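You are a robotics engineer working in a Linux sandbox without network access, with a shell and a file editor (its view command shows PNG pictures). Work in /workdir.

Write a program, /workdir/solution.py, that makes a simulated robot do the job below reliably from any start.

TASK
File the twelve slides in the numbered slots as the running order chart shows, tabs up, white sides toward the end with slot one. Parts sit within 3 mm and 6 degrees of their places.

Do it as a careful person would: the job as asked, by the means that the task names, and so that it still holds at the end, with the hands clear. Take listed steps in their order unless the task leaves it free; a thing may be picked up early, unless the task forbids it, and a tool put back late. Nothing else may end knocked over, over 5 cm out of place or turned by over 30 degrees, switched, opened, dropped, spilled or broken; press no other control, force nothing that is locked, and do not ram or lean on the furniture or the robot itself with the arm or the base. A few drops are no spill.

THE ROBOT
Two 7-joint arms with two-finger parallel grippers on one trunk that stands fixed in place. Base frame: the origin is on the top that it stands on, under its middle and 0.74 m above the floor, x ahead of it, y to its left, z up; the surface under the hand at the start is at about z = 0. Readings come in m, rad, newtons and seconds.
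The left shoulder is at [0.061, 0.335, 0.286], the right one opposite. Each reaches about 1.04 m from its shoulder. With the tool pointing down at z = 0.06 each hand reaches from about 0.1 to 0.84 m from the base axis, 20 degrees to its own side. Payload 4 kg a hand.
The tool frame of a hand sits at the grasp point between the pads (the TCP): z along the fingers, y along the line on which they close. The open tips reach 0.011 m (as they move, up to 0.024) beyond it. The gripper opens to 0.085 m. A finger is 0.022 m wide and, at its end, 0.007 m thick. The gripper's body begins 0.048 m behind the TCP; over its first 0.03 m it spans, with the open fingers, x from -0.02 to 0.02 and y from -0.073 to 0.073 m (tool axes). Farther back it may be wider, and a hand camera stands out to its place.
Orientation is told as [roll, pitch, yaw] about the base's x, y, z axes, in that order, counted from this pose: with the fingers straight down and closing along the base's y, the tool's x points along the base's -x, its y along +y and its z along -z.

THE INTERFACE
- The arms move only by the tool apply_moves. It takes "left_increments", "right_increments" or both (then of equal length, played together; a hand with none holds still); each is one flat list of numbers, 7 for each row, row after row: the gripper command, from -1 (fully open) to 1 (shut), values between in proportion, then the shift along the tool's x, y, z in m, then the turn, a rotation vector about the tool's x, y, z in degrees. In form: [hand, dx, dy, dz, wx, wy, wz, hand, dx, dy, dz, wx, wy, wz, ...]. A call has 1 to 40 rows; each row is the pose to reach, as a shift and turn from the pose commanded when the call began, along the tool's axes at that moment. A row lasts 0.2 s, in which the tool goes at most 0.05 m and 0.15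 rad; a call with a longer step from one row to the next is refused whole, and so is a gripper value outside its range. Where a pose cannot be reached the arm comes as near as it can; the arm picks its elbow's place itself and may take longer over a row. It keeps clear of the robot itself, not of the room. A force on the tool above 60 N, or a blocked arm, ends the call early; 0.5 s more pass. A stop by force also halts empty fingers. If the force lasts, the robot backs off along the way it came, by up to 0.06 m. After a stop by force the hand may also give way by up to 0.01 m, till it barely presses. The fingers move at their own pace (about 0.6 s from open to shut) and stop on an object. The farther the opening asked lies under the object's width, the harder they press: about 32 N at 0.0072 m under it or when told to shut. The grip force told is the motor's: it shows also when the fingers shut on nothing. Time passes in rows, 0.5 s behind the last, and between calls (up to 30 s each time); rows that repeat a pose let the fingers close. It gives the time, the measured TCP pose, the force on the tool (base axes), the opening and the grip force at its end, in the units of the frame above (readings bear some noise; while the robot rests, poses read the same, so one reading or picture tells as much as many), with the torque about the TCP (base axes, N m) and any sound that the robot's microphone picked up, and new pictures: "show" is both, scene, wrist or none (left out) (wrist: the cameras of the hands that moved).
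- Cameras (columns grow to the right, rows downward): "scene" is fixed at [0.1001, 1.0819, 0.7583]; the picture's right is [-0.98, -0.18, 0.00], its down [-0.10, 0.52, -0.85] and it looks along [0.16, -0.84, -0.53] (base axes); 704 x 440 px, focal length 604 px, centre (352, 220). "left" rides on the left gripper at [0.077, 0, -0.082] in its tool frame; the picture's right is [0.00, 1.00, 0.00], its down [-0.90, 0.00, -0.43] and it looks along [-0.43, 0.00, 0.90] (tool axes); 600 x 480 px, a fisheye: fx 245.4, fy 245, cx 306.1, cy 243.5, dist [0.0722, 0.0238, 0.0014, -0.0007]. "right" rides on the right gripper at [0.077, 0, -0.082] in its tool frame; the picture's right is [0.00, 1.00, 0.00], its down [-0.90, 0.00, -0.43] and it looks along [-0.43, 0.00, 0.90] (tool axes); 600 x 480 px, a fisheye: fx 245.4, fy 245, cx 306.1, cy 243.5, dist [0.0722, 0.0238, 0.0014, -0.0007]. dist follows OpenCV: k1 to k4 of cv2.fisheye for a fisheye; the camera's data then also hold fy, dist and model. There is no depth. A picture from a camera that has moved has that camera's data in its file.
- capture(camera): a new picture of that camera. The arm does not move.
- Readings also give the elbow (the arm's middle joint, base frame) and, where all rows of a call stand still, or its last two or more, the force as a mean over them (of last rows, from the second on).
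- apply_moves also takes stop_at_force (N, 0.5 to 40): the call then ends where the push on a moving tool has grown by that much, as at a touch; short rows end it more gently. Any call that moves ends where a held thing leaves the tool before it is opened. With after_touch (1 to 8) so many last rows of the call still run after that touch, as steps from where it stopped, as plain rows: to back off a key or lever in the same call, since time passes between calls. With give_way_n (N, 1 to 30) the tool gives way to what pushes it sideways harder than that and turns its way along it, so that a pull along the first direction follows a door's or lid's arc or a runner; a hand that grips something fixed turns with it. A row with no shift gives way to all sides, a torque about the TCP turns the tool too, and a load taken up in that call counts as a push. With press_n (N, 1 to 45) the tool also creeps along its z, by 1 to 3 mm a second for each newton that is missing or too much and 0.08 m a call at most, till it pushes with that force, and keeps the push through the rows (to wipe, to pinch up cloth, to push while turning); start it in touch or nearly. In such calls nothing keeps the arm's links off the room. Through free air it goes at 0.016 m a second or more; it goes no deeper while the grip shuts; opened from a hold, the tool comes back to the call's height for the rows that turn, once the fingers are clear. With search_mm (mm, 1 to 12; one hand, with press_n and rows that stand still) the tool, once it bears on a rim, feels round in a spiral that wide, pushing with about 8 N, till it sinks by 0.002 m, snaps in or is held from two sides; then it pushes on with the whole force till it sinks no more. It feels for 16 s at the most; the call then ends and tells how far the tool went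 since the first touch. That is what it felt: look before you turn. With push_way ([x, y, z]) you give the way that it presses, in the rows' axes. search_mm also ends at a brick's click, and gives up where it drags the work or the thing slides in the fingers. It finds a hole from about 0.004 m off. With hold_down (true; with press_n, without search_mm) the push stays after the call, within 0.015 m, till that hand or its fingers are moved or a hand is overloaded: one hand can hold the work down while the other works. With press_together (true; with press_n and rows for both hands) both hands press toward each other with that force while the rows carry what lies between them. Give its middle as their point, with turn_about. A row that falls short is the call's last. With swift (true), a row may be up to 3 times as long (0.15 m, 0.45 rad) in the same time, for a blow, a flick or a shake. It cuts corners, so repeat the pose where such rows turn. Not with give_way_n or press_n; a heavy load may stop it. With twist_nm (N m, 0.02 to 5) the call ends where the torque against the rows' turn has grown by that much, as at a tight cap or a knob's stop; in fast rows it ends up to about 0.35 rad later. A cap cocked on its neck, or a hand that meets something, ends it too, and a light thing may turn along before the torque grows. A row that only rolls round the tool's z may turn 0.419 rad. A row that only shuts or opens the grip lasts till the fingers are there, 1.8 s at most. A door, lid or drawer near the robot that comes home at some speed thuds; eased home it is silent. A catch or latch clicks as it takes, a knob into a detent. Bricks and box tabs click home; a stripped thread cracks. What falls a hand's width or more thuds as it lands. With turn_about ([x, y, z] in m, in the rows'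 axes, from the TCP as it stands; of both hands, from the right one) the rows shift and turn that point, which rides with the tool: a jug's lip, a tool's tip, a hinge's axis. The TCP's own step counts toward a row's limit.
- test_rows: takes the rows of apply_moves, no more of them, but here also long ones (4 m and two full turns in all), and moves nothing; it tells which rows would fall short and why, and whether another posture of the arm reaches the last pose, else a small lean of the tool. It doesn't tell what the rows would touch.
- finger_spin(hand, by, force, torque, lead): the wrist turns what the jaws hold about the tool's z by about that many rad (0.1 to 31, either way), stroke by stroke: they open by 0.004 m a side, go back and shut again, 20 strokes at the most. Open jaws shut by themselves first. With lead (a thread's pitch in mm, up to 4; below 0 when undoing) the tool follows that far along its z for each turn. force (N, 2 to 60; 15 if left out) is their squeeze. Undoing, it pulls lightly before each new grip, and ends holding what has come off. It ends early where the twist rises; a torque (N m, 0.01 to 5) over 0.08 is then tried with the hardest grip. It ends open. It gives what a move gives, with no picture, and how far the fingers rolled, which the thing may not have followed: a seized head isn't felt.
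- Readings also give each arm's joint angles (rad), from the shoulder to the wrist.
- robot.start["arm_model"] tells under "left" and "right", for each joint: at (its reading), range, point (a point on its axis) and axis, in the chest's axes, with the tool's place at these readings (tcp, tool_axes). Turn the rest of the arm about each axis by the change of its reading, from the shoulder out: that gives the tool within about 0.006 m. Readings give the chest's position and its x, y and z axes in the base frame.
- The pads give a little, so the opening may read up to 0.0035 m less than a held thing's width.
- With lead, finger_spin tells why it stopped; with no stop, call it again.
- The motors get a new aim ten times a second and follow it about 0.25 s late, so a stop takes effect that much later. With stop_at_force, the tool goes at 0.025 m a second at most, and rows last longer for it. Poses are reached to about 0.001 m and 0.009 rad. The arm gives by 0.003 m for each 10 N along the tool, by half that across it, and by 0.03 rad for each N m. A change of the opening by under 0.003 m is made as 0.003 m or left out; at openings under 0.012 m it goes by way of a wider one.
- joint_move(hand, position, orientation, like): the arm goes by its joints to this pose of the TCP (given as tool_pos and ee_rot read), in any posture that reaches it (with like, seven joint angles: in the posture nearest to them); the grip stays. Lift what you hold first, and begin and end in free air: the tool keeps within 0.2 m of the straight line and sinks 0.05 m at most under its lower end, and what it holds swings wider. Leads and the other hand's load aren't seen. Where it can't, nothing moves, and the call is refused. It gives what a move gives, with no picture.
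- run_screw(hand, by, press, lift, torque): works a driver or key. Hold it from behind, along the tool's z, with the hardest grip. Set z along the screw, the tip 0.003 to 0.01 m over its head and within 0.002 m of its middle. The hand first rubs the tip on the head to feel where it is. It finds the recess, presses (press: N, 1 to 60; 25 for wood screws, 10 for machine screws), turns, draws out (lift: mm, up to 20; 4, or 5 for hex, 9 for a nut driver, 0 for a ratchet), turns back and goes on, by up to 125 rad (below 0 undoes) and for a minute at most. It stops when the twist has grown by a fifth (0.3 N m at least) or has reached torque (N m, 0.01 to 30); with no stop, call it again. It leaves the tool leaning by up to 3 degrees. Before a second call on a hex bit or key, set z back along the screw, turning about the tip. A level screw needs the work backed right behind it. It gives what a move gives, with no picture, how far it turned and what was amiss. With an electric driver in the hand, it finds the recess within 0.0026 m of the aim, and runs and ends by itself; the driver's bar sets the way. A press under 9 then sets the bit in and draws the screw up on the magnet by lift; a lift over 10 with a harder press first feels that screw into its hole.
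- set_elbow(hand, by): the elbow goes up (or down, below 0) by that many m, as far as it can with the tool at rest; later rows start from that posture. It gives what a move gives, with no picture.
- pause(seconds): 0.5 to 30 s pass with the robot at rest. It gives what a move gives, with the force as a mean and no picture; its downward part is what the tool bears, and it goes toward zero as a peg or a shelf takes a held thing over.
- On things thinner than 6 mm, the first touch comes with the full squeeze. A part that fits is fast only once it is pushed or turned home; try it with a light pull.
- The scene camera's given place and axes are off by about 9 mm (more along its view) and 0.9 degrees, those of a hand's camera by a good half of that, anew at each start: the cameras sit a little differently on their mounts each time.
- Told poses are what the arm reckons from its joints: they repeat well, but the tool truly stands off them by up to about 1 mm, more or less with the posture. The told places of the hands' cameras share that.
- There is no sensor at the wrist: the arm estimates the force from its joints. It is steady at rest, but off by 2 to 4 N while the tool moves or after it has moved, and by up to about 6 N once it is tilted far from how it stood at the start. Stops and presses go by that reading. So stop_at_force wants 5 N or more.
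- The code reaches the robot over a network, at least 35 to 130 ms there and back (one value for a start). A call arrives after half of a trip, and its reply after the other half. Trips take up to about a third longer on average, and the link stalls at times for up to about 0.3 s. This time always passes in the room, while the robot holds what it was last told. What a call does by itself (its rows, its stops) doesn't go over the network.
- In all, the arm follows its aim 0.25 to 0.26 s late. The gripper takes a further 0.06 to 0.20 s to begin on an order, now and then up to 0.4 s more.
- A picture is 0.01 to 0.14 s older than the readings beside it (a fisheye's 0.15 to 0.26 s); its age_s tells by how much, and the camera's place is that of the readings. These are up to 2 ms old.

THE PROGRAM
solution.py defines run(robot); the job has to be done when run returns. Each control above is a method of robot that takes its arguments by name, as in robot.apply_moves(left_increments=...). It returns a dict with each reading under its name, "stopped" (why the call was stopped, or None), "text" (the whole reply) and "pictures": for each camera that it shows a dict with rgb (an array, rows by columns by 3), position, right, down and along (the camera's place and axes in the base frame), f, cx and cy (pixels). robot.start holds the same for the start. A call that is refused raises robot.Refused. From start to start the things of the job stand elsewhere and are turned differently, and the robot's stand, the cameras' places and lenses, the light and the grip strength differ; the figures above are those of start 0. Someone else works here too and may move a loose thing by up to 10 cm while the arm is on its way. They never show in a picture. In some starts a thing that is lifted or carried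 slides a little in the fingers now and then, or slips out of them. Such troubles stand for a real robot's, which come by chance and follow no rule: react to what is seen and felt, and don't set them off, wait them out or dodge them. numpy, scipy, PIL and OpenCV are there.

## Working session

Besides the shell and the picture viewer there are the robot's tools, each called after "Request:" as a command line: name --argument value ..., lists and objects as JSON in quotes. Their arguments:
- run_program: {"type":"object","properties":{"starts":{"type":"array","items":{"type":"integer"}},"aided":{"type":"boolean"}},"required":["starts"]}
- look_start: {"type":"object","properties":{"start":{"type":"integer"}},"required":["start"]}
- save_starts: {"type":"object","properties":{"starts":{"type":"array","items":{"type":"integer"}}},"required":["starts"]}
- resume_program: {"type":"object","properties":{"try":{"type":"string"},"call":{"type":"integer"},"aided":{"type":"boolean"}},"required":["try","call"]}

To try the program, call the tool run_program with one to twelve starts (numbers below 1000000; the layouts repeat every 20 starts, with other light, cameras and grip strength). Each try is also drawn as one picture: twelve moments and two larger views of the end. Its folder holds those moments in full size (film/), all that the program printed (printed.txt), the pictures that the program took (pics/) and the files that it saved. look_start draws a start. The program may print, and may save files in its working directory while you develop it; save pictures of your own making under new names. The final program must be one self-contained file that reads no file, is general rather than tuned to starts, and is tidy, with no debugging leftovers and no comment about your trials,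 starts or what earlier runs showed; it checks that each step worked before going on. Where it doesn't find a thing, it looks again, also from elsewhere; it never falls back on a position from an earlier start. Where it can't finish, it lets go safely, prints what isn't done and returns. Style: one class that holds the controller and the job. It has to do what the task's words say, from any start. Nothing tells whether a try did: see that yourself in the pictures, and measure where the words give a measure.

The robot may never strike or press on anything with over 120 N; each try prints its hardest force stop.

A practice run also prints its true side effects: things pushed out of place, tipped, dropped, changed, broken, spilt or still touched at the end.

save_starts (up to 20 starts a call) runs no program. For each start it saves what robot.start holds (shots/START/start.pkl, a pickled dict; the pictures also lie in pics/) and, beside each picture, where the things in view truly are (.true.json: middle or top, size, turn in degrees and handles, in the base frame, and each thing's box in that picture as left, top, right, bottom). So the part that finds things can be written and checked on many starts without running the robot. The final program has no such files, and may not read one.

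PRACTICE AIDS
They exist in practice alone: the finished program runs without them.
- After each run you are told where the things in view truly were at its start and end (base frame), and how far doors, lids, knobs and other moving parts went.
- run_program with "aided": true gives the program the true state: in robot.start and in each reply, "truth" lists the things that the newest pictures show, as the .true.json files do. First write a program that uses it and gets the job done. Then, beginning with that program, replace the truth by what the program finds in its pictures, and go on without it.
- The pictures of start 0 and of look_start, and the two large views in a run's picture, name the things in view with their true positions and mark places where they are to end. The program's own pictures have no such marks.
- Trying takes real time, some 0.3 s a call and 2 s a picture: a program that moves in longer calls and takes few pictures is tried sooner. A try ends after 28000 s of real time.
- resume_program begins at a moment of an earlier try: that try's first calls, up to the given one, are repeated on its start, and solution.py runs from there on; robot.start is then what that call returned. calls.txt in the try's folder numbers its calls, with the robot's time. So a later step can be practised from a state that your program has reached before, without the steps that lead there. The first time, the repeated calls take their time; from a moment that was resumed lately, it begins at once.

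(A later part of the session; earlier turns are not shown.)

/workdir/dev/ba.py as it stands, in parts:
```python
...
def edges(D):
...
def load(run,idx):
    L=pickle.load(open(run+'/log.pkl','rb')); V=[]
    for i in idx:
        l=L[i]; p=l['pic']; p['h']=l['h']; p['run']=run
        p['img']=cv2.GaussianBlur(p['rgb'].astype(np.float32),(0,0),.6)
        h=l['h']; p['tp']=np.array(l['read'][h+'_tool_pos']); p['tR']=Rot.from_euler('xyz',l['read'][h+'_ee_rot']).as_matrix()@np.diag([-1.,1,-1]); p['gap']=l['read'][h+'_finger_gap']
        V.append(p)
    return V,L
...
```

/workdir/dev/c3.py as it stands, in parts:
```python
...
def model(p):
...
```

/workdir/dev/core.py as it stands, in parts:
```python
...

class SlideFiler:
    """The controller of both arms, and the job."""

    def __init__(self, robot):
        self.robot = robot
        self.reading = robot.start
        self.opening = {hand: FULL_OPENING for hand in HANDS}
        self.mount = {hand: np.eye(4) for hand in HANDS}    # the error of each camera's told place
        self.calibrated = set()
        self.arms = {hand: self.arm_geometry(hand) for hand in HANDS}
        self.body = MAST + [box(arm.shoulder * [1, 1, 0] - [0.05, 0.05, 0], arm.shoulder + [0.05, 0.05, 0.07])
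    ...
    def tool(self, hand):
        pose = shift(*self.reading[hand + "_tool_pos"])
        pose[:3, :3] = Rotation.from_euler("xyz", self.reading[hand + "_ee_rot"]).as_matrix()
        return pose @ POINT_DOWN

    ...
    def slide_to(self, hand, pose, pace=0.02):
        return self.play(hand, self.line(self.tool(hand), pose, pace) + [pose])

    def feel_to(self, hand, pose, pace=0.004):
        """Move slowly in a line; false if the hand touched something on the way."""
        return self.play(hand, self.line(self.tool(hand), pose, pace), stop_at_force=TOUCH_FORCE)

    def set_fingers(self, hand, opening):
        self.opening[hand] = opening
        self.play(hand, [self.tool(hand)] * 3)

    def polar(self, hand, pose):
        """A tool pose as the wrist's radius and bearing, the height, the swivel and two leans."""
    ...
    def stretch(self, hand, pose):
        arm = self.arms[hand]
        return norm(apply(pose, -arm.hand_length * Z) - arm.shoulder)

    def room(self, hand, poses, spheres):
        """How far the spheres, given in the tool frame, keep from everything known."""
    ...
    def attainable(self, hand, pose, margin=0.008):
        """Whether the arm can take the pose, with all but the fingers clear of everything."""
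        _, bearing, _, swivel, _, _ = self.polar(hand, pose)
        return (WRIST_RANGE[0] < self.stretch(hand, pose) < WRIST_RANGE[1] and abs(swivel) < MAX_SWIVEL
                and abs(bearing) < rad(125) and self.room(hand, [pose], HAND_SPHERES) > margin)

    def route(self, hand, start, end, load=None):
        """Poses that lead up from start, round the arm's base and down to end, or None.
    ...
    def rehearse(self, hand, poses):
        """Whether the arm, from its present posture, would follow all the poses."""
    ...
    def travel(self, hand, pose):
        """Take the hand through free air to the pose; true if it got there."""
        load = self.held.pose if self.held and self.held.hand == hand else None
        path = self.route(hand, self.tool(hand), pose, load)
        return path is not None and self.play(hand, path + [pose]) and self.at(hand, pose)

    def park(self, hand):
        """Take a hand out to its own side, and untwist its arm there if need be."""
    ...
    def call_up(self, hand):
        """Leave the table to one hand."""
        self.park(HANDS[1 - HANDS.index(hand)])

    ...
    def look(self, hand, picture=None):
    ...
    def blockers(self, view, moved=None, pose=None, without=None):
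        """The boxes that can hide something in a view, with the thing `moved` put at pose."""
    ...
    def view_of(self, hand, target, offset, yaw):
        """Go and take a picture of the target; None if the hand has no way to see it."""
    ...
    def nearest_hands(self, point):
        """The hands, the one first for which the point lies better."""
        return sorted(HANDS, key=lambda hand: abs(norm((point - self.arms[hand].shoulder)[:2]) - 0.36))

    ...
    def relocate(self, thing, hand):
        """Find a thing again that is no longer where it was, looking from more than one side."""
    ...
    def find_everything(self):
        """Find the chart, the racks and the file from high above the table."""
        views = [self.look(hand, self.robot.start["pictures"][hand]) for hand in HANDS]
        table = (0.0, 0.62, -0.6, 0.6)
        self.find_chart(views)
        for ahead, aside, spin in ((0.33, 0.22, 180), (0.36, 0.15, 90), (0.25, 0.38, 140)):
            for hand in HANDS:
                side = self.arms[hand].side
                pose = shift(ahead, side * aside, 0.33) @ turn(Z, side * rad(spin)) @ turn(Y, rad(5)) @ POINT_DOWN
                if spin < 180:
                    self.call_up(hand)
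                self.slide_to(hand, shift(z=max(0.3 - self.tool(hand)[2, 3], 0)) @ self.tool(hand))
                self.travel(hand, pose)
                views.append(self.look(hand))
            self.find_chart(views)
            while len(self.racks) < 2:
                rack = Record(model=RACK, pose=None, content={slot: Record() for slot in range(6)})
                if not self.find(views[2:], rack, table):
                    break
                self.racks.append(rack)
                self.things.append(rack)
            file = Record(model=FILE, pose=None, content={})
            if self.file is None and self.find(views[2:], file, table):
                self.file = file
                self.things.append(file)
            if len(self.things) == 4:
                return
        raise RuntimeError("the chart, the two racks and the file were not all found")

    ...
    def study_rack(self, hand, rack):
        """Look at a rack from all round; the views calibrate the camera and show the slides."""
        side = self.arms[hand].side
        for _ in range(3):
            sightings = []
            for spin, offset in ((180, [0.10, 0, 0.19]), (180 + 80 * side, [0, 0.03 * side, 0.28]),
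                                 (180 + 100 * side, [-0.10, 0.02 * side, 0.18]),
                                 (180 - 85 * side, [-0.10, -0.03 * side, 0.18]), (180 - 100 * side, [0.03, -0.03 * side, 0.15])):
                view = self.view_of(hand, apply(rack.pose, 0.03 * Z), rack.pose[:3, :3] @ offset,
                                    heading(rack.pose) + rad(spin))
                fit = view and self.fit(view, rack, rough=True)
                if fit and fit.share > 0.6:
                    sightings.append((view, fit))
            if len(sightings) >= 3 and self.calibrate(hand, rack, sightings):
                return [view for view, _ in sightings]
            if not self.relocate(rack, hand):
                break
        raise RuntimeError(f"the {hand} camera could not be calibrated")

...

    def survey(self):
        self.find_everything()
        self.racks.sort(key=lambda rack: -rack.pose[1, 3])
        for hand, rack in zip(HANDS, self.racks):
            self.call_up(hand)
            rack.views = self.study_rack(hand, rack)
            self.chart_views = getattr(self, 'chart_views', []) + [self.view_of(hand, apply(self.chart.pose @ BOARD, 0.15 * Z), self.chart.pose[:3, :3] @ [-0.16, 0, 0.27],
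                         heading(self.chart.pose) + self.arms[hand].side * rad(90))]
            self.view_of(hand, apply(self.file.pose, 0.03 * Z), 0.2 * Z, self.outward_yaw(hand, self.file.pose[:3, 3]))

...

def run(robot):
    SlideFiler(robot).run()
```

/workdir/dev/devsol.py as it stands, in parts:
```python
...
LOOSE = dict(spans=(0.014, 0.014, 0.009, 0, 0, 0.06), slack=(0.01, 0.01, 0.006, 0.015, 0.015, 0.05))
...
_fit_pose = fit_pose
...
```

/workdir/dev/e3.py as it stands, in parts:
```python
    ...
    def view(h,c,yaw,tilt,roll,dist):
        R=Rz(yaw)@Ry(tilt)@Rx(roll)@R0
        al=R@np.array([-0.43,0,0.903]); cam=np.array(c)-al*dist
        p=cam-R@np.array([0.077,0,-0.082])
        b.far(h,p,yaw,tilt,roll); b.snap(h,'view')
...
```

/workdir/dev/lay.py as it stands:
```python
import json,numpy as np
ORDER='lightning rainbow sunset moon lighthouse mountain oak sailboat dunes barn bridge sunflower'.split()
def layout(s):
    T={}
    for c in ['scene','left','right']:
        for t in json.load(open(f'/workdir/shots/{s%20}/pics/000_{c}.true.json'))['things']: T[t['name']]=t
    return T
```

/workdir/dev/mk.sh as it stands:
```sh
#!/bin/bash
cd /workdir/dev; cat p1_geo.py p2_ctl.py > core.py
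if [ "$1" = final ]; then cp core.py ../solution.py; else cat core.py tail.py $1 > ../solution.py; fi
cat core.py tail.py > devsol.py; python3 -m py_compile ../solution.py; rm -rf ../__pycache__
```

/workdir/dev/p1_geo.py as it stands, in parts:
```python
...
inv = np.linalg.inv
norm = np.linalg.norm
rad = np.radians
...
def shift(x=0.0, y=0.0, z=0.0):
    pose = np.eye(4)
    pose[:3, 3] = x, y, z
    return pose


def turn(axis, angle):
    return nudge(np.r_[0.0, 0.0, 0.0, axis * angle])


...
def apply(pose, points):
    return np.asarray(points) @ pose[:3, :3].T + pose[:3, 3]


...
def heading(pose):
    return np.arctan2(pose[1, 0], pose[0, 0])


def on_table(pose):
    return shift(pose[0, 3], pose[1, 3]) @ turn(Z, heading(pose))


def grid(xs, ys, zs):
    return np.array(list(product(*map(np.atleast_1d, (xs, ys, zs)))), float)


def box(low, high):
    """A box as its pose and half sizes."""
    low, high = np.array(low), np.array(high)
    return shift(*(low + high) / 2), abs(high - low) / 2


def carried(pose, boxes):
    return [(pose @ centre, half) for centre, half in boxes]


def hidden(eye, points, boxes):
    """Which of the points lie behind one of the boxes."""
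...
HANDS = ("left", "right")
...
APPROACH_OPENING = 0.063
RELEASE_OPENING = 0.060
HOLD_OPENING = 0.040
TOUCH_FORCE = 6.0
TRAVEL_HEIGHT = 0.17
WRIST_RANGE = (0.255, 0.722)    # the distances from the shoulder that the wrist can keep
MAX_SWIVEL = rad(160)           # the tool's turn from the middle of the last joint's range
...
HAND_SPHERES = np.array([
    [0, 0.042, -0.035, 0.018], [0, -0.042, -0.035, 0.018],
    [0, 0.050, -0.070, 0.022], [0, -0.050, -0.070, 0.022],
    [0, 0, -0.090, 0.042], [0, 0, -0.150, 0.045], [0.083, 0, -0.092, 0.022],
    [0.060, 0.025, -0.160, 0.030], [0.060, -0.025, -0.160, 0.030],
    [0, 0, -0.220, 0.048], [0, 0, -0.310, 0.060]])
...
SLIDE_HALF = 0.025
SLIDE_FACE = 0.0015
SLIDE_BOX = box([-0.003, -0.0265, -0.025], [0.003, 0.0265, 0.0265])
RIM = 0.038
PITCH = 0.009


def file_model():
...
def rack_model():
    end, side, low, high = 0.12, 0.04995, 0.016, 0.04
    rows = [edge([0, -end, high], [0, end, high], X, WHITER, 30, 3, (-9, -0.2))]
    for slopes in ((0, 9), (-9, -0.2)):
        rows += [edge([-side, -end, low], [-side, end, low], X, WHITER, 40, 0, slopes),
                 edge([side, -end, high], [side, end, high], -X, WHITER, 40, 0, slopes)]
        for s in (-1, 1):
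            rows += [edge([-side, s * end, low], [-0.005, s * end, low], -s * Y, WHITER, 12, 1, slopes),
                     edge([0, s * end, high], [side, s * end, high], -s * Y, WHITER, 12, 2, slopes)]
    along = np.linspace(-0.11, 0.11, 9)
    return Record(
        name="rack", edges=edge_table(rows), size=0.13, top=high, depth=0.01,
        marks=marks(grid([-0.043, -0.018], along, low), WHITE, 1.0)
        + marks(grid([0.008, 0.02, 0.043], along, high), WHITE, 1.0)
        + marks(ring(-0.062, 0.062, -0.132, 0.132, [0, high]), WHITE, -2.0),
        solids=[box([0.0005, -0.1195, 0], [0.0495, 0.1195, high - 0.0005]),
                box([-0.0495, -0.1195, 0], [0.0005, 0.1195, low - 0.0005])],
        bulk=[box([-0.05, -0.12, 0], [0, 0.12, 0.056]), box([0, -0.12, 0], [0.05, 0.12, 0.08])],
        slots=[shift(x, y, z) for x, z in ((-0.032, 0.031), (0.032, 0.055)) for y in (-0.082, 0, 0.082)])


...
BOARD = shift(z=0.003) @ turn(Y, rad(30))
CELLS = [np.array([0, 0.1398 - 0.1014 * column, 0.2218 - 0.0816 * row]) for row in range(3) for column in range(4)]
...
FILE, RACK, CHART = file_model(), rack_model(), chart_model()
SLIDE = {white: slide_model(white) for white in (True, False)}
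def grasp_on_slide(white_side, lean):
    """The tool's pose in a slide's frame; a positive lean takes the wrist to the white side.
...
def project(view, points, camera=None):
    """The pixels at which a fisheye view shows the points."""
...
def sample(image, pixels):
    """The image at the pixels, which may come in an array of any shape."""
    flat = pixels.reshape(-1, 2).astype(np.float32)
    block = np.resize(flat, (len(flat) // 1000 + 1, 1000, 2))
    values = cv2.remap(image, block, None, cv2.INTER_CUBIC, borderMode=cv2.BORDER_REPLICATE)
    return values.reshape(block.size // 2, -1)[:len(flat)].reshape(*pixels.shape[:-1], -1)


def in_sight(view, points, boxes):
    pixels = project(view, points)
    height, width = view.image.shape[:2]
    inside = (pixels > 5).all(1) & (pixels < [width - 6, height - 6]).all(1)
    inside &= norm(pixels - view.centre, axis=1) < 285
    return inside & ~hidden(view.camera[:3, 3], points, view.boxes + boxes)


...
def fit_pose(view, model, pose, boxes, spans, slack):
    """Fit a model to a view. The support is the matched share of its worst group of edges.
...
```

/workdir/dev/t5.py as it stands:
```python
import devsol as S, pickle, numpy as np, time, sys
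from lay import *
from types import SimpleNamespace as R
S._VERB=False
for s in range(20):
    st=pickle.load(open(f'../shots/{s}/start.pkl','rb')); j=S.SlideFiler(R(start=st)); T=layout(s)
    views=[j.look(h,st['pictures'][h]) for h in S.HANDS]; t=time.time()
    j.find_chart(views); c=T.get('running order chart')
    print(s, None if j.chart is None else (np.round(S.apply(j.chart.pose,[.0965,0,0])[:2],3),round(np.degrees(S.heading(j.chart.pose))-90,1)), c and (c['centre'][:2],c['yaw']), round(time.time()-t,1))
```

View /tmp/m.png

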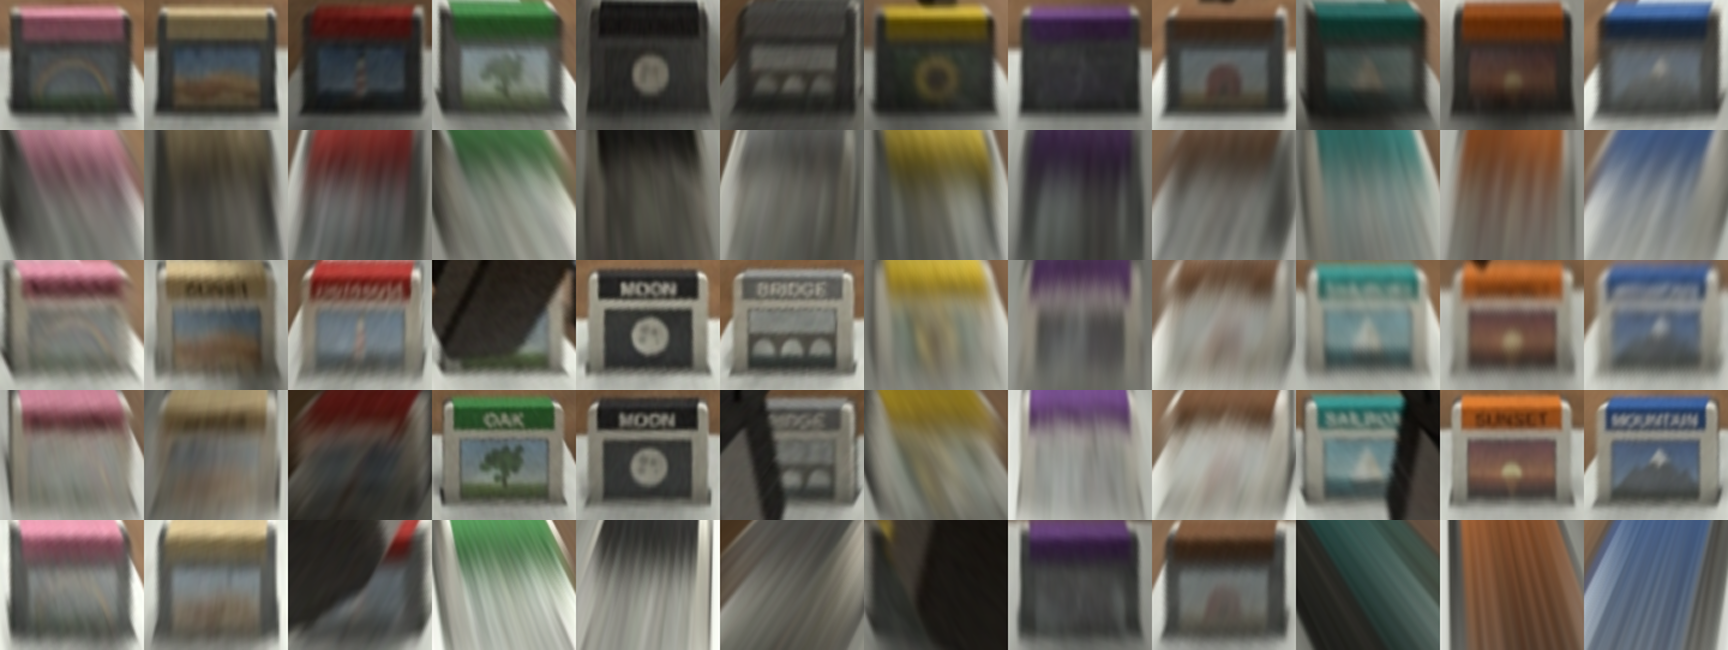

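```bash
cd /workdir/dev; python3 t5.py; cat >> p1_geo.py <<'E'


def appearance(view, boxes, pose, tab, window, paper):
    """What a view shows of a picture, given by points in the pose's frame; None if it is hidden.

    The tab's colour is measured against the points of white paper, which are in the base frame.
    """
    tab, window = apply(pose, tab), apply(pose, window)
    paper = paper[in_sight(view, paper, boxes)]
    if len(paper) < 4 or not in_sight(view, np.vstack([tab, window]), boxes).all():
        return None
    white = np.percentile(sample(view.image, project(view, paper)), 75, axis=0)
    colour = np.median(sample(view.image, project(view, tab)), axis=0)
    pixels = project(view, window)
    picture = sample(view.image, pixels) / white
    picture -= picture.mean(0)
    return Record(tone=np.log((np.maximum(colour, 0) + 0.12 * white) / white), picture=picture / norm(picture),
                  white=white, size=np.linalg.svd(pixels - pixels.mean(0), compute_uv=False)[1])


def cell_appearance(view, boxes, chart, cell):
    paper = apply(chart @ BOARD, cell + grid(0, [-0.034, 0.035, 0.05], [-0.02, 0.028, 0.04]))
    return appearance(view, boxes, chart @ BOARD @ shift(*cell),
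                      grid(0, np.linspace(-0.028, 0.028, 12), [0.0275, 0.0345, 0.0415]), 0.0605 * WINDOW, paper)


def slide_appearance(view, boxes, pose, paper):
    """A slide's appearance, with the side that shows and the brightness of its frame."""
    side = np.sign(apply(inv(pose), view.camera[:3, 3])[0])
    face = pose @ shift(side * SLIDE_FACE)
    seen = appearance(view, boxes, face, grid(0, np.linspace(-0.016, 0.016, 9), SLIDE_HALF), 0.0365 * WINDOW, paper)
    if seen:
        frame = sample(view.image, project(view, apply(face, grid(0, [-0.0217, 0.0217], [-0.006, 0, 0.006]))))
        seen.side, seen.frame = side, np.median(frame / seen.white)
    return seen


def blend(sights):
    """One appearance out of several, by how large each view showed the picture."""
    weights = [seen.size ** 3 for seen in sights]
    return Record(tone=np.average([seen.tone for seen in sights], 0, weights),
                  picture=np.average([seen.picture for seen in sights], 0, weights))


def unlikeness(a, b):
    tone = a.tone - b.tone
    likeness = (a.picture * b.picture).sum() / norm(a.picture) / norm(b.picture)
    return 2 * norm(tone - tone.mean()) + 0.5 * abs(tone.mean()) + 1 - likeness
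E
python3 - <<'E'
s=open('p1_geo.py').read()
s=s.replace("PITCH = 0.009\n","PITCH = 0.009\nWINDOW = grid(0, np.linspace(-0.45, 0.45, 15), np.linspace(-0.29, 0.29, 10))    # in picture widths\n")
open('p1_geo.py','w').write(s)
E
./mk.sh
cat > i2.py <<'E'
import pickle,numpy as np,cv2,sys
import devsol as S
from devsol import *
from lay import *
D=pickle.load(open('/tmp/views.pkl','rb'))
for d,o in D.items():
    if not o['chartviews']: continue
    cells=[[] for _ in CELLS]
    for v in o['views']:
        if v.no in o['chartviews']:
            f=S._fit_pose(v,CHART,o['chart'],lambda p:[],**LOOSE)
            for c,cell in zip(cells,CELLS):
                a=cell_appearance(v,[],f.pose,cell)
                if a: c.append(a)
    T=layout(int(d.split('start')[1])); sl=[];names=[];fr=[]
    for pose,nos in zip(o['racks'],o['rackviews']):
        paper=apply(pose,np.array([m[:3] for m in RACK.marks if m[4]>0]))
        for k,s in enumerate(RACK.slots):
            boxes=carried(pose,RACK.solids)+[b for t in RACK.slots if t is not s for b in carried(pose@t,[SLIDE_BOX])]
            sights=[a for v in o['views'] if v.no in nos for a in [slide_appearance(v,boxes,pose@s,paper)] if a]
            sl.append(blend(sights)); p=(pose@s)[:3,3]
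            names.append(min(range(12),key=lambda i:norm(p-T[ORDER[i]+' slide']['centre']) if ORDER[i]+' slide' in T else .01))
            b=[max((a for a in sights if a.side==x),key=lambda a:a.size,default=None) for x in (-1,1)]
            fr.append('/'.join('%.2f(%d)'%(a.frame,a.size) if a else '--' for a in b))
    print(d,[len(c) for c in cells]); print('   ',' '.join(fr))
    C=np.array([[unlikeness(s,blend(c)) if c else 1 for c in cells] for s in sl])
    own=C[np.arange(12),names]; C2=C.copy(); C2[np.arange(12),names]=9
    print('   own',own.round(2),'\n   oth',C2.min(1).round(2), (linear_sum_assignment(C)[1]==names).all())
E
python3 i2.py
```

```text
0 (array([0.674, 0.091]), np.float64(-94.4)) ([0.666, 0.092], -94.0) 2.4
1 (array([ 0.624, -0.071]), np.float64(-90.0)) ([0.625, -0.066], -90.0) 2.4
2 (array([0.605, 0.082]), np.float64(-90.3)) ([0.6, 0.084], -90.0) 2.4
3 (array([ 0.667, -0.093]), np.float64(-96.0)) ([0.661, -0.089], -97.0) 2.2
4 (array([0.572, 0.087]), np.float64(-92.4)) ([0.571, 0.091], -92.0) 2.4
5 (array([0.578, 0.068]), np.float64(-78.3)) ([0.584, 0.066], -78.0) 2.3
6 (array([ 0.6  , -0.057]), np.float64(-87.6)) ([0.598, -0.053], -87.0) 2.2
7 (array([0.561, 0.003]), np.float64(-71.2)) ([0.558, 0.002], -71.0) 2.3
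8 (array([0.56 , 0.078]), np.float64(-93.7)) ([0.564, 0.074], -94.0) 2.2
9 (array([0.653, 0.01 ]), np.float64(-81.2)) ([0.653, 0.012], -81.0) 2.2
10 (array([ 0.633, -0.117]), np.float64(-79.6)) ([0.631, -0.117], -80.0) 2.4
11 (array([ 0.558, -0.036]), np.float64(-86.2)) ([0.567, -0.037], -87.0) 2.4
12 (array([0.662, 0.035]), np.float64(-90.5)) ([0.671, 0.034], -91.0) 2.2
13 (array([ 0.618, -0.015]), np.float64(-86.3)) ([0.622, -0.014], -87.0) 2.3
14 (array([0.62 , 0.113]), np.float64(-87.5)) ([0.617, 0.117], -87.0) 2.3
15 (array([0.505, 0.15 ]), np.float64(-89.6)) ([0.504, 0.143], -90.0) 2.4
16 (array([ 0.627, -0.002]), np.float64(-88.2)) None 3.2
17 (array([0.662, 0.012]), np.float64(-97.5)) ([0.657, 0.014], -97.0) 3.2
18 (array([ 0.628, -0.054]), np.float64(-90.2)) ([0.619, -0.05], -90.0) 3.1
19 (array([0.585, 0.131]), np.float64(-93.0)) ([0.591, 0.133], -93.0) 3.2
007_start2 [0, 2, 2, 0, 1, 2, 2, 1, 2, 2, 2, 2]
    0.80(19)/0.46(26) 0.64(24)/0.30(46) 0.70(25)/0.48(7) 0.78(59)/0.41(35) 0.74(57)/0.35(38) 0.72(49)/0.33(35) 0.62(30)/0.49(8) 0.66(36)/0.32(51) 0.63(39)/0.36(32) 0.77(9)/0.43(40) 0.68(65)/0.39(44) 0.69(69)/0.44(40)
   own [0.81 0.35 0.34 0.25 1.   0.19 1.06 1.   0.65 0.43 0.37 0.3 ] 
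   oth [1.   0.82 1.   1.   1.   1.   1.   1.   1.   1.   1.   1.  ] False
008_start0 [0, 2, 2, 0, 1, 2, 2, 1, 2, 2, 2, 2]
    0.74(10)/0.31(49) 0.68(10)/0.23(49) 0.54(8)/0.20(45) 0.73(33)/0.35(40) 0.67(31)/0.21(42) 0.83(27)/0.29(37) 0.83(23)/0.37(10) 0.73(22)/0.30(50) 0.79(17)/0.37(33) 0.81(51)/0.21(40) 0.70(63)/0.23(43) 0.71(64)/0.34(39)
   own [0.35 0.49 0.33 0.33 1.   0.44 0.56 1.   0.6  0.33 0.31 0.24] 
   oth [1.   0.81 1.   1.   1.   0.98 1.   1.   1.   1.   1.   1.  ] False
008_start3 [1, 2, 2, 0, 1, 2, 2, 1, 2, 2, 2, 2]
    0.69(21)/0.39(27) 0.51(35)/0.27(50) 0.62(36)/0.41(8) 0.65(65)/0.40(38) 0.65(64)/0.26(42) 0.65(66)/0.24(38) 0.74(17)/0.41(9) 0.65(16)/0.24(49) 0.77(15)/0.34(34) 0.73(36)/0.22(38) 0.68(59)/0.21(42) 0.66(60)/0.37(38)
   own [0.77 0.45 0.43 0.31 1.   0.17 1.21 0.84 0.71 0.28 0.38 0.25] 
   oth [1.   0.82 1.   1.   1.31 1.   1.   1.   1.   1.   1.   1.  ] True
008_start5 [1, 2, 2, 0, 1, 2, 2, 0, 2, 2, 2, 2]
    --/0.34(39) --/0.25(51) --/0.40(13) 0.68(21)/0.39(39) 0.42(35)/0.20(44) 0.45(20)/0.23(40) --/0.15(36) --/0.24(38) --/0.27(36) 0.75(25)/0.21(28) 0.67(23)/0.28(30) 0.82(18)/0.39(28)
   own [0.52 0.44 1.34 0.53 1.   0.39 0.97 0.77 0.68 1.   0.51 0.21] 
   oth [1.   0.74 1.   1.   1.   1.   1.   1.   1.   1.   1.   1.  ] False
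008_start8 [0, 2, 2, 0, 1, 2, 2, 1, 2, 2, 2, 2]
    0.62(26)/0.38(30) 0.51(28)/0.23(49) 0.63(29)/0.49(5) 0.62(50)/0.44(38) 0.64(52)/0.36(41) 0.65(53)/0.37(37) 0.58(36)/0.43(6) 0.57(37)/0.23(47) 0.63(23)/0.49(5) 0.62(61)/0.30(34) 0.63(63)/0.28(37) 0.60(44)/0.38(34)
   own [0.7  0.42 0.25 0.21 1.   0.19 0.77 1.   0.59 0.26 0.3  0.22] 
   oth [1.   0.82 1.   1.   1.   1.   1.   1.   1.   1.   1.   1.  ] False
008_start11 [1, 2, 2, 0, 1, 2, 2, 0, 2, 2, 2, 2]
    0.85(28)/0.51(8) 0.80(36)/0.24(51) 0.84(37)/0.32(28) 0.83(56)/0.28(40) 0.81(51)/0.20(44) 0.72(67)/0.24(40) 0.63(15)/0.47(8) 0.78(19)/0.28(51) 0.70(19)/0.34(37) 0.65(34)/0.38(40) 0.72(66)/0.36(44) 0.74(43)/0.39(40)
   own [0.42 0.5  0.25 0.29 1.   0.22 1.08 0.62 0.65 1.   0.37 0.24] 
   oth [1.   0.75 1.   1.   1.   1.   1.   1.   1.   1.   1.   1.  ] True
```

```bash
cd /workdir/dev; python3 - <<'E'
s=open('p1_geo.py').read()
s=s.replace("""        bulk=[box([-0.05, -0.12, 0], [0, 0.12, 0.056]), box([0, -0.12, 0], [0.05, 0.12, 0.08])],
""","""        bulk=[box([-0.05, -0.12, 0], [0, 0.12, low]), box([0, -0.12, 0], [0.05, 0.12, high]),
              box([-0.036, -0.108, 0], [-0.028, 0.108, 0.056]), box([0.028, -0.108, 0], [0.036, 0.108, 0.08])],
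""")
s=s.replace("TRAVEL_HEIGHT = 0.17\n","HOVER = 0.06                    # a slide lifted so far out of the file clears the others\nTRAVEL_HEIGHT = 0.17\n")
open('p1_geo.py','w').write(s)
s=open('p2_ctl.py').read()
i=s.index("    def survey(self):")
s=s[:i]
s=s.replace("""

class SlideFiler:""","""IN_HAND = dict(spans=(0.002, 0, 0.002, 0, 0.04, 0), slack=(0.003, 0.0007, 0.003, 0.01, 0.06, 0.015))
SLIPPED = dict(spans=(0.012, 0, 0.010, 0, 0.3, 0), slack=(0.004, 0.0007, 0.004, 0.03, 0.1, 0.02))
IN_SLOT = dict(spans=(0.002, 0, 0, 0, 0, 0), slack=(0.002, 0.001, 0.002, 0.01, 0.03, 0.02))


class SlideFiler:""")
s=s.replace("content={slot: Record() for slot in range(6)})","content={})\n                for slot in range(len(RACK.slots)):\n                    rack.content[slot] = Record(holder=rack, slot=slot, facing=np.eye(4), number=None)")
s=s.replace("""                view = self.view_of(hand, apply(rack.pose, 0.03 * Z), rack.pose""","""                view = self.view_of(hand, apply(rack.pose, 0.03 * Z), rack.pose""")
open('p2_ctl.py','w').write(s)
E
cat > p3_job.py <<'E'
    def study_slides(self, hand, rack, views):
        """Note the appearance of each slide in a rack, and which way its white side faces."""
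        def sights_of(slide):
            paper = apply(rack.pose, [mark[:3] for mark in RACK.marks if mark[4] > 0])
            sights = [slide_appearance(view, self.blockers(view, without=slide), self.place(slide), paper)
                      for view in views]
            return sorted(filter(None, sights), key=lambda seen: seen.size)

        for slide in rack.content.values():
            for offset in ([0.09, 0, 0.16], [0.12, 0, 0.2], [-0.1, 0, 0.16]):
                if any(seen.size > 22 for seen in sights_of(slide)):
                    break
                view = self.view_of(hand, self.place(slide)[:3, 3], rack.pose[:3, :3] @ offset, heading(rack.pose) + np.pi)
                if view and self.confirm(view, rack):
                    views.append(view)
            sights = sights_of(slide)
            if not sights:
                raise RuntimeError("a slide in a rack could not be seen")
            frames = {-1: 0.6, 1: 0.35} | {seen.side: seen.frame for seen in sights if seen.size > 15}
            slide.appearance = blend(sights)
            slide.facing = turn(Z, np.pi * (frames[1] > frames[-1]))

    def read_chart(self):
        """The appearance of the chart's pictures in the running order."""
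        sights = [[] for _ in CELLS]
        by_column = sorted(range(len(CELLS)), key=lambda k: CELLS[k][1])
        for attempt, k in product(range(4), by_column):
            if sights[k]:
                continue
            target = apply(self.chart.pose @ BOARD, CELLS[k] * [0, 0.6, 0.85])
            hand = self.nearest_hands(target)[attempt // 3]
            self.call_up(hand)
            view = self.view_of(hand, target, self.chart.pose[:3, :3] @ [-0.16, 0, 0.2 + 0.03 * attempt],
                                heading(self.chart.pose) + self.arms[hand].side * rad(90))
            if view and self.confirm(view, self.chart):
                for seen, cell in zip(sights, CELLS):
                    seen += filter(None, [cell_appearance(view, [], self.chart.pose, cell)])
        if not all(sights):
            raise RuntimeError("the chart could not be read")
        return [blend(seen) for seen in sights]

    def survey(self):
        """Find the things, calibrate both cameras, and give each slide its number from the chart."""
        self.find_everything()
        self.racks.sort(key=lambda rack: -rack.pose[1, 3])
        for hand, rack in zip(HANDS, self.racks):
            self.call_up(hand)
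            self.study_slides(hand, rack, self.study_rack(hand, rack))
        cells = self.read_chart()
        slides = [slide for rack in self.racks for slide in rack.content.values()]
        costs = np.array([[unlikeness(slide.appearance, cell) for slide in slides] for cell in cells])
        self.slides = [slides[k] for k in linear_sum_assignment(costs)[1]]
        for number, slide in enumerate(self.slides):
            slide.number = number

    # ------------------------------------------------------------ handling slides

    @staticmethod
    def seat(holder, slot):
        return holder.pose @ holder.model.slots[slot]

    def place(self, slide):
        return self.seat(slide.holder, slide.slot) @ slide.facing

    def confirm(self, view, thing):
        """Update a thing's place from a view; false if it had to be looked for elsewhere."""
        fit = self.fit(view, thing)
        if fit.support < 0.6 or fit.share < 0.8:
            fit = self.fit(view, thing, rough=True)
        if fit.support < 0.6 or fit.share < 0.8:
            if not self.relocate(thing, view.hand):
                raise RuntimeError(f"the {thing.model.name} could not be found again")
            return False
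        thing.pose = shift(z=fit.pose[2, 3]) @ on_table(fit.pose)
        return True

    def fit_slide(self, view, slide, pose, ranges):
        white = bool(apply(inv(pose), view.camera[:3, 3])[0] < 0)
        boxes = self.blockers(view, without=slide)
        return fit_pose(view, SLIDE[white], pose, lambda _: boxes, **ranges)

    def gripping(self, hand):
        return abs(self.reading[hand + "_finger_gap"] - 2 * SLIDE_HALF) < 0.005

    def measure_hold(self, view):
        """Update the slide's pose in the fingers from a view; false if it can't be made out."""
        for ranges in (IN_HAND, SLIPPED):
            fit = self.fit_slide(view, self.held.slide, view.tool @ self.held.pose, ranges)
            if fit.share > 0.7:
                self.held.pose = inv(view.tool) @ fit.pose
                return True
        return False

    def grasps(self, source, target):
        """The hands and grasps that can take a slide from one pose to the other, best first."""
        options = []
        for hand, white_side, lean in product(HANDS, (True, False), rad([0, 10, -10, 19, -19, 28, -28])):
            grasp = grasp_on_slide(white_side, lean)
            poses = [shift(z=lift) @ pose @ grasp for pose in (source, target) for lift in (0, HOVER)]
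            if all(self.attainable(hand, pose) for pose in poses):
                cost = abs(lean) / rad(8) + (hand in self.parked) + 0.3 * (not white_side)
                for pose in poses[::2]:
                    cost += max(abs(self.polar(hand, pose)[3]) - rad(120), 0) / rad(15)
                    cost += max(abs(self.stretch(hand, pose) - np.mean(WRIST_RANGE)) - 0.19, 0) / 0.015
                    cost += max(0.025 - self.room(hand, [pose], HAND_SPHERES), 0) / 0.01
                options.append((cost, hand, grasp))
        return [option[1:] for option in sorted(options, key=lambda option: option[0])]

    def destinations(self, slide):
        """Where a slide may go: its own slot, else a free one from which it can be taken on."""
        yield self.file, slide.number
        spares = [(self.file, 15), (self.file, 13)] + list(product(self.racks, range(len(RACK.slots))))
        for holder, slot in spares:
            if slot not in holder.content and self.grasps(self.seat(holder, slot), self.seat(self.file, slide.number)):
                yield holder, slot

    def plan(self, slide):
        """A hand and grasp with which the arm follows the whole way to a destination."""
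        source = self.place(slide)
        for holder, slot in self.destinations(slide):
            target = self.seat(holder, slot)
            for hand, grasp in self.grasps(source, target):
                self.call_up(hand)
                pick, put = source @ grasp, target @ grasp
                there = self.route(hand, self.tool(hand), pick)
                across = self.route(hand, pick, put, inv(grasp))
                if there and across and self.rehearse(hand, there + across):
                    return hand, grasp
        raise RuntimeError(f"no way was found to take slide {slide.number + 1} to its slot")

    def fetch(self, slide, hand, grasp):
        """Take a slide out of its slot by its side edges."""
        def aim(height):
            return shift(z=height) @ self.place(slide) @ grasp

        self.opening[hand] = APPROACH_OPENING
        if not self.travel(hand, aim(HOVER)) or not self.confirm(self.look(hand), slide.holder):
            return
        if norm(aim(HOVER)[:3, 3] - self.tool(hand)[:3, 3]) > 0.004:
            self.slide_to(hand, aim(HOVER))
        if self.feel_to(hand, aim(0.03), 0.005) and self.feel_to(hand, aim(0.016)) and self.feel_to(hand, aim(0)):
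            self.set_fingers(hand, HOLD_OPENING)
            if self.gripping(hand):
                self.held = Record(slide=slide, hand=hand, pose=inv(self.tool(hand)) @ self.place(slide))
                del slide.holder.content[slide.slot]
                depth, slide.holder = slide.holder.model.depth, None
                self.slide_to(hand, shift(z=depth + 0.004) @ self.tool(hand), 0.005)
            else:
                self.set_fingers(hand, APPROACH_OPENING)
        self.slide_to(hand, shift(z=0.04) @ self.tool(hand))
        if self.held:
            self.measure_hold(self.look(hand))

    def deliver(self):
        """Put the held slide into the first destination that the arm can reach with it."""
        hand, slide = self.held.hand, self.held.slide
        for holder, slot in self.destinations(slide):
            put = self.seat(holder, slot) @ inv(self.held.pose)
            path = self.attainable(hand, put, 0.003) and self.route(hand, self.tool(hand), put, self.held.pose)
            if path and self.rehearse(hand, path):
                return self.insert(holder, slot)
        raise RuntimeError(f"slide {slide.number + 1} could not be taken to any slot")

    def insert(self, holder, slot):
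        """Lower the held slide into a slot by sight and feel, and let go once it is well in."""
        hand, slide, depth = self.held.hand, self.held.slide, holder.model.depth

        def aim(height):
            return shift(z=height) @ self.seat(holder, slot) @ inv(self.held.pose)

        def sighted():
            view = self.look(hand)
            return self.gripping(hand) and self.measure_hold(view) and self.confirm(view, holder)

        if not self.travel(hand, aim(HOVER)) or not sighted():
            return
        self.slide_to(hand, aim(HOVER - 0.004))
        if self.feel_to(hand, aim(depth + 0.008)) and sighted():
            if self.feel_to(hand, aim(depth + 0.005)) and self.feel_to(hand, aim(depth + 0.002)):
                self.feel_to(hand, aim(0.0015), 0.003)
        short = self.tool(hand)[2, 3] - aim(0)[2, 3]
        if short < depth / 2 and self.gripping(hand):
            self.look(hand)
            self.set_fingers(hand, RELEASE_OPENING)
            self.held, holder.content[slot] = None, slide
            slide.holder, slide.slot, slide.facing = holder, slot, np.eye(4)
        self.slide_to(hand, shift(z=0.02) @ self.tool(hand), 0.005)
        self.slide_to(hand, shift(z=max(HOVER - 0.02 - short, 0)) @ self.tool(hand))
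        if not self.held:
            view = self.look(hand)
            self.confirm(view, holder)
            self.fit_slide(view, slide, self.place(slide), IN_SLOT)

    def filed(self, slide):
        return slide.holder is self.file and slide.slot == slide.number

    def file_slide(self, slide):
        for _ in range(10):
            if self.held and not self.gripping(self.held.hand):
                raise RuntimeError("lost")
            if self.held:
                self.deliver()
            elif self.filed(slide):
                return
            else:
                self.fetch(slide, *self.plan(slide))
        raise RuntimeError(f"slide {slide.number + 1} would not go into its slot")

    def run(self):
        try:
            self.survey()
            for slide in self.slides:
                self.file_slide(slide)
        finally:
            for hand in HANDS:
                self.park(hand)


def run(robot):
    SlideFiler(robot).run()
E
sed -i 's/cat p1_geo.py p2_ctl.py > core.py/cat p1_geo.py p2_ctl.py p3_job.py > core.py/' mk.sh
python3 - <<'E'
s=open('tail.py').read()
s=s.replace("def run(robot):\n    r = _Rec","""    def survey(s):
        global _VERB
        _VERB = False; super().survey(); _VERB = True
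        print('  ORDER', [(s.racks[1] is k.holder) * 6 + k.slot for k in s.slides], 'OK' if [(s.racks[1] is k.holder) * 6 + k.slot for k in s.slides] == [7, 0, 10, 4, 2, 11, 3, 9, 1, 8, 5, 6] else 'DIFFERENT', 'flipped', [k.number for k in s.slides if k.facing[0, 0] < 0])
    def plan(s, slide):
        hand, g = super().plan(slide)
        print('SLIDE', slide.number + 1, 'call', len(s.robot.log), hand, 'white' if g[0, 0] < 0 else 'dark', 'lean', round(np.degrees(np.arcsin(g[0, 2]))), 't', round(s.reading['time'])); return hand, g
    def insert(s, holder, slot):
        print('  insert', holder.model.name, slot + 1, 'call', len(s.robot.log)); return super().insert(holder, slot)
def run(robot):
    r = _Rec""")
open('tail.py','w').write(s)
E
./mk.sh
```

```text
(no output)
```

Request:
run_program --starts '[3]' --aided true

```text
start 3: the program ran to its end; ended at 543 s after 407 calls; force stops 0; side effects: sf bridge is still touched; picture: runs/009_start3/film.png
truly, at the start (base frame, m): slide file middle [0.406, -0.073, 0.019], turned -89.0 degrees; lightning slide middle [0.28, -0.373, 0.031], turned -71.0 degrees; rainbow slide middle [0.364, 0.119, 0.031], turned -108.0 degrees; sunset slide middle [0.34, -0.353, 0.055], turned -71.0 degrees; moon slide middle [0.451, 0.177, 0.055], turned -108.0 degrees; lighthouse slide middle [0.416, 0.275, 0.031], turned -108.0 degrees; mountain slide middle [0.314, -0.275, 0.055], turned -71.0 degrees; oak slide middle [0.425, 0.099, 0.055], turned -108.0 degrees; sailboat slide middle [0.367, -0.43, 0.055], turned -71.0 degrees; dunes slide middle [0.39, 0.197, 0.031], turned -108.0 degrees; barn slide middle [0.254, -0.295, 0.031], turned -71.0 degrees; bridge slide middle [0.477, 0.255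, 0.055], turned -108.0 degrees; sunflower slide middle [0.306, -0.451, 0.031], turned -71.0 degrees; viewing rack middle [0.31, -0.363, 0.02], turned -71.0 degrees; pen pot middle [0.69, -0.55, 0.049], turned -90.0 degrees; running order chart middle [0.661, -0.089, 0.133], turned -97.0 degrees
truly, at the end (base frame, m): slide file middle [0.406, -0.073, 0.019], turned -89.0 degrees; lightning slide middle [0.416, -0.005, 0.031], turned -179.0 degrees; rainbow slide middle [0.416, -0.014, 0.031], turned -179.0 degrees; sunset slide middle [0.417, -0.023, 0.031], turned -179.0 degrees; moon slide middle [0.416, -0.032, 0.031], turned -180.0 degrees; barn slide middle [0.418, -0.086, 0.031], turned -179.0 degrees; bridge slide middle [0.226, 0.686, 0.229], turned -25.0 degrees; sunflower slide middle [0.306, -0.451, 0.031], turned -71.0 degrees; viewing rack middle [0.31, -0.363, 0.02], turned -71.0 degrees
```

```bash
cd /workdir/runs; ls; grep -v '^\s*$' 009_start3/printed.txt | cut -c1-150 | awk 'NR<=32 || NR>=150' | head -150
```

```text
002_start1
003_start1
004_start10
005_start16
006_start0
007_start0
007_start2
008_start0
008_start11
008_start15
008_start3
008_start5
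008_start8
009_start3
  CAL left True 5 [ 4.3 -3.3 -3.9] [-0.12 -0.08  0.3 ] [0.4203 0.1866] -108.3
  CAL right True 5 [ 0.4  4.5 -2.5] [0.04 0.15 0.45] [ 0.3111 -0.3627] -71.2
  ORDER [7, 0, 10, 4, 2, 11, 3, 9, 1, 8, 5, 6] OK flipped []
SLIDE 1 call 49 right dark lean -10 t 84
   fit #50 rack sup 1.00 sh 1.00 n 44 d [0.1 0.  0.5] [ 0. -0.  0.]
   fit #57 slide sup 0.65 sh 0.77 n 81 d [-0.3 -0.1 -1.1] [0.  0.5 0. ]
  insert file 1 call 59
   fit #60 slide sup 1.00 sh 1.00 n 99 d [-0.3  0.6  0.1] [ 0.1  0.  -0. ]
   fit #60 file sup 1.00 sh 1.00 n 148 d [-0.  -2.4 -0.5] [-0.1 -0.2 -0.2]
   fit #63 slide sup 1.00 sh 1.00 n 97 d [0.1 0.3 0.5] [ 0.  0. -0.]
   fit #63 file sup 1.00 sh 1.00 n 133 d [ 0.1 -0.1  0.5] [-0.2 -0.1 -0.1]
   fit #71 file sup 1.00 sh 1.00 n 118 d [-0.2 -0.1  0.3] [-0.  -0.1  0. ]
   fit #71 slide sup 0.00 sh 0.88 n 62 d [1.4 0.  0.5] [-0.1 -2.1  0. ]
SLIDE 2 call 73 right white lean 0 t 114
   fit #74 rack sup 1.00 sh 1.00 n 104 d [-0.2  0.9  0.5] [ 0.1 -0.  -0. ]
   fit #81 slide sup 0.88 sh 0.91 n 115 d [-0.   1.1  0.9] [-0.2 -0.  -0.6]
  insert file 2 call 83
   fit #84 slide sup 0.78 sh 0.90 n 116 d [-0.7  0.4 -0.4] [0.2 0.  0.1]
   fit #84 file sup 0.80 sh 0.90 n 39 d [0.  0.2 0.3] [ 0.1  0.  -0.6]
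   fit #87 slide sup 0.80 sh 0.87 n 101 d [ 0.3 -0.1  0.2] [ 0.1  0.5 -0.2]
   fit #87 file sup 0.40 sh 0.89 n 34 d [ 0.3 -0.7  0.1] [ 0.1  0.  -0.2]
   fit #87 file sup 0.50 sh 0.90 n 39 d [-0.  -0.1 -0.1] [0.6 0.4 0.1]
The file is not where it was; looking for it.
   fit #90 file sup 1.00 sh 1.00 n 135 d [-2.  -2.   0.2] [-0.5 -0.3 -1.3]
   fit #90 file sup 0.05 sh 0.26 n 34 d [-7.  -7.7  0.1] [ 0.1 -0.3 -3.9]
   fit #90 file sup 0.20 sh 0.23 n 40 d [-6.3 -4.7 -1.1] [ 0.1 -0.3  7.3]
  insert file 2 call 94
   fit #95 slide sup 0.85 sh 0.92 n 116 d [-0.4  0.   0.2] [-0.1 -0.4  0.2]
   fit #95 file sup 0.82 sh 0.91 n 42 d [ 0.1 -0.4  0.3] [ 0.1  0.  -0.4]
   fit #98 slide sup 0.90 sh 0.92 n 101 d [ 0.  -0.1  0. ] [ 0.   0.3 -0. ]
   fit #98 file sup 0.40 sh 0.86 n 33 d [ 0.6 -0.1  0.1] [ 0.1  0.  -0.5]
   fit #98 file sup 0.59 sh 0.79 n 40 d [-0.1  0.7 -0.1] [0.5 0.4 0.1]
   fit #332 slide sup 0.69 sh 0.84 n 112 d [ 0.5 -0.2  0.2] [ 0.1 -0.2  0. ]
   fit #332 file sup 1.00 sh 1.00 n 101 d [ 0.5 -0.2  0.1] [-0.  -0.1  0.1]
   fit #335 slide sup 0.17 sh 0.74 n 88 d [-0.4  0.2  0. ] [-0.2  1.1 -0.2]
   fit #335 file sup 0.80 sh 1.00 n 63 d [-0.2  0.3 -0. ] [-0.  -0.1  0. ]
   fit #343 file sup 1.00 sh 1.00 n 135 d [-0.2 -0.3  0.2] [-0.1 -0.1  0. ]
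   fit #343 slide sup 0.00 sh 0.83 n 17 d [-2.1  0.2 -1.2] [-0.  -0.  -0.2]
SLIDE 10 call 346 left dark lean 0 t 465
   fit #348 rack sup 1.00 sh 1.00 n 67 d [-0.4  0.1  0. ] [-0.1 -0.   0. ]
   fit #355 slide sup 0.65 sh 0.87 n 115 d [-1.  -1.  -0.8] [0.1 0.3 0.2]
  insert file 10 call 357
   fit #358 slide sup 0.45 sh 0.79 n 115 d [ 0.4  0.2 -0.2] [ 0.1 -0.   0.1]
   fit #358 file sup 0.96 sh 0.99 n 68 d [ 0.8 -1.  -0.2] [ 0.  -0.1  0.1]
   fit #361 slide sup 0.55 sh 0.75 n 113 d [0.5 0.5 0.5] [ 0.1 -0.1 -0.2]
   fit #361 file sup 0.64 sh 0.87 n 57 d [0.4 0.7 0.2] [-0.  -0.  -0.1]
   [364] stop: stopped in row 11 (left hand): the force on the tool changed by as much as was asked; the commanded pose now l
   fit #369 file sup 0.88 sh 0.95 n 76 d [ 0.2 -0.3  0.3] [ 0.  -0.1  0.1]
   fit #369 slide sup 0.00 sh 0.92 n 65 d [1.1 0.4 0.4] [-0.3 -3.1  0.3]
SLIDE 11 call 371 left dark lean 0 t 501
   fit #372 rack sup 1.00 sh 1.00 n 116 d [-0.3 -1.3 -0.4] [ 0.1 -0.1  0. ]
   fit #379 slide sup 0.54 sh 0.63 n 110 d [-1.3 -0.3 -0.2] [-0.   0.2  0. ]
   fit #379 slide sup 0.54 sh 0.62 n 109 d [-1.4 -0.3 -0.3] [-0.1  0.1  0.1]
  insert file 11 call 381
   fit #382 slide sup 0.54 sh 0.64 n 113 d [-0.6 -0.2  0.4] [ 0.3  0.3 -0.1]
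   fit #382 slide sup 0.54 sh 0.66 n 113 d [-0.9 -0.1  0. ] [ 0.3  0.2 -0.1]
  insert file 11 call 384
   fit #385 slide sup 0.55 sh 0.61 n 113 d [-0.2 -0.1  0. ] [ 0.3  0.  -0. ]
   fit #385 slide sup 0.54 sh 0.61 n 113 d [-0.3 -0.1  0. ] [ 0.3  0.2 -0. ]
  insert file 11 call 387
   fit #388 slide sup 0.54 sh 0.65 n 113 d [-0.6 -0.1  0.3] [0.3 0.2 0.1]
   fit #388 slide sup 0.54 sh 0.65 n 113 d [-0.7 -0.1  0.2] [0.4 0.3 0. ]
  insert file 11 call 390
   fit #391 slide sup 0.54 sh 0.65 n 113 d [-0.2 -0.3  0.9] [0.1 0.3 0.1]
   fit #391 slide sup 0.54 sh 0.67 n 113 d [-0.3 -0.3  0.8] [0.1 0.4 0. ]
  insert file 11 call 393
   fit #394 slide sup 0.54 sh 0.64 n 114 d [-0.2 -0.1  0.1] [0.3 0.2 0. ]
   fit #394 slide sup 0.54 sh 0.63 n 114 d [-0.3 -0.1  0.1] [ 0.4  0.4 -0.1]
  insert file 11 call 396
   fit #397 slide sup 0.54 sh 0.68 n 114 d [-0.3 -0.3 -0.1] [0.1 0.1 0.2]
   fit #397 slide sup 0.54 sh 0.63 n 114 d [-0.5 -0.3 -0.3] [0.1 0.1 0.2]
  insert file 11 call 399
   fit #400 slide sup 0.50 sh 0.67 n 114 d [-0.3 -0.1 -0. ] [ 0.2 -0.5 -0. ]
   fit #400 slide sup 0.54 sh 0.65 n 114 d [-0.4 -0.1  0.3] [ 0.4  0.4 -0. ]
  insert file 11 call 402
   fit #403 slide sup 0.54 sh 0.66 n 114 d [-0.7 -0.  -0.1] [0.2 0.2 0.2]
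   fit #403 slide sup 0.54 sh 0.66 n 114 d [-0.9  0.  -0.3] [0.2 0.2 0.2]
  insert file 11 call 405
   fit #406 slide sup 0.54 sh 0.65 n 114 d [-0.5 -0.1  0.4] [ 0.3  0.5 -0.1]
   fit #406 slide sup 0.54 sh 0.64 n 113 d [-0.6 -0.   0.3] [ 0.4  0.5 -0.1]
Traceback (most recent call last):
  File "solution.py", line 1157, in run
    j = _Dev(r); j.run()
                 ~~~~~^^
  File "solution.py", line 1096, in run
    self.file_slide(slide)
    ~~~~~~~~~~~~~~~^^^^^^^
  File "solution.py", line 1090, in file_slide
    raise RuntimeError(f"slide {slide.number + 1} would not go into its slot")
RuntimeError: slide 11 would not go into its slot
  cpu 21.8 calls 408
```

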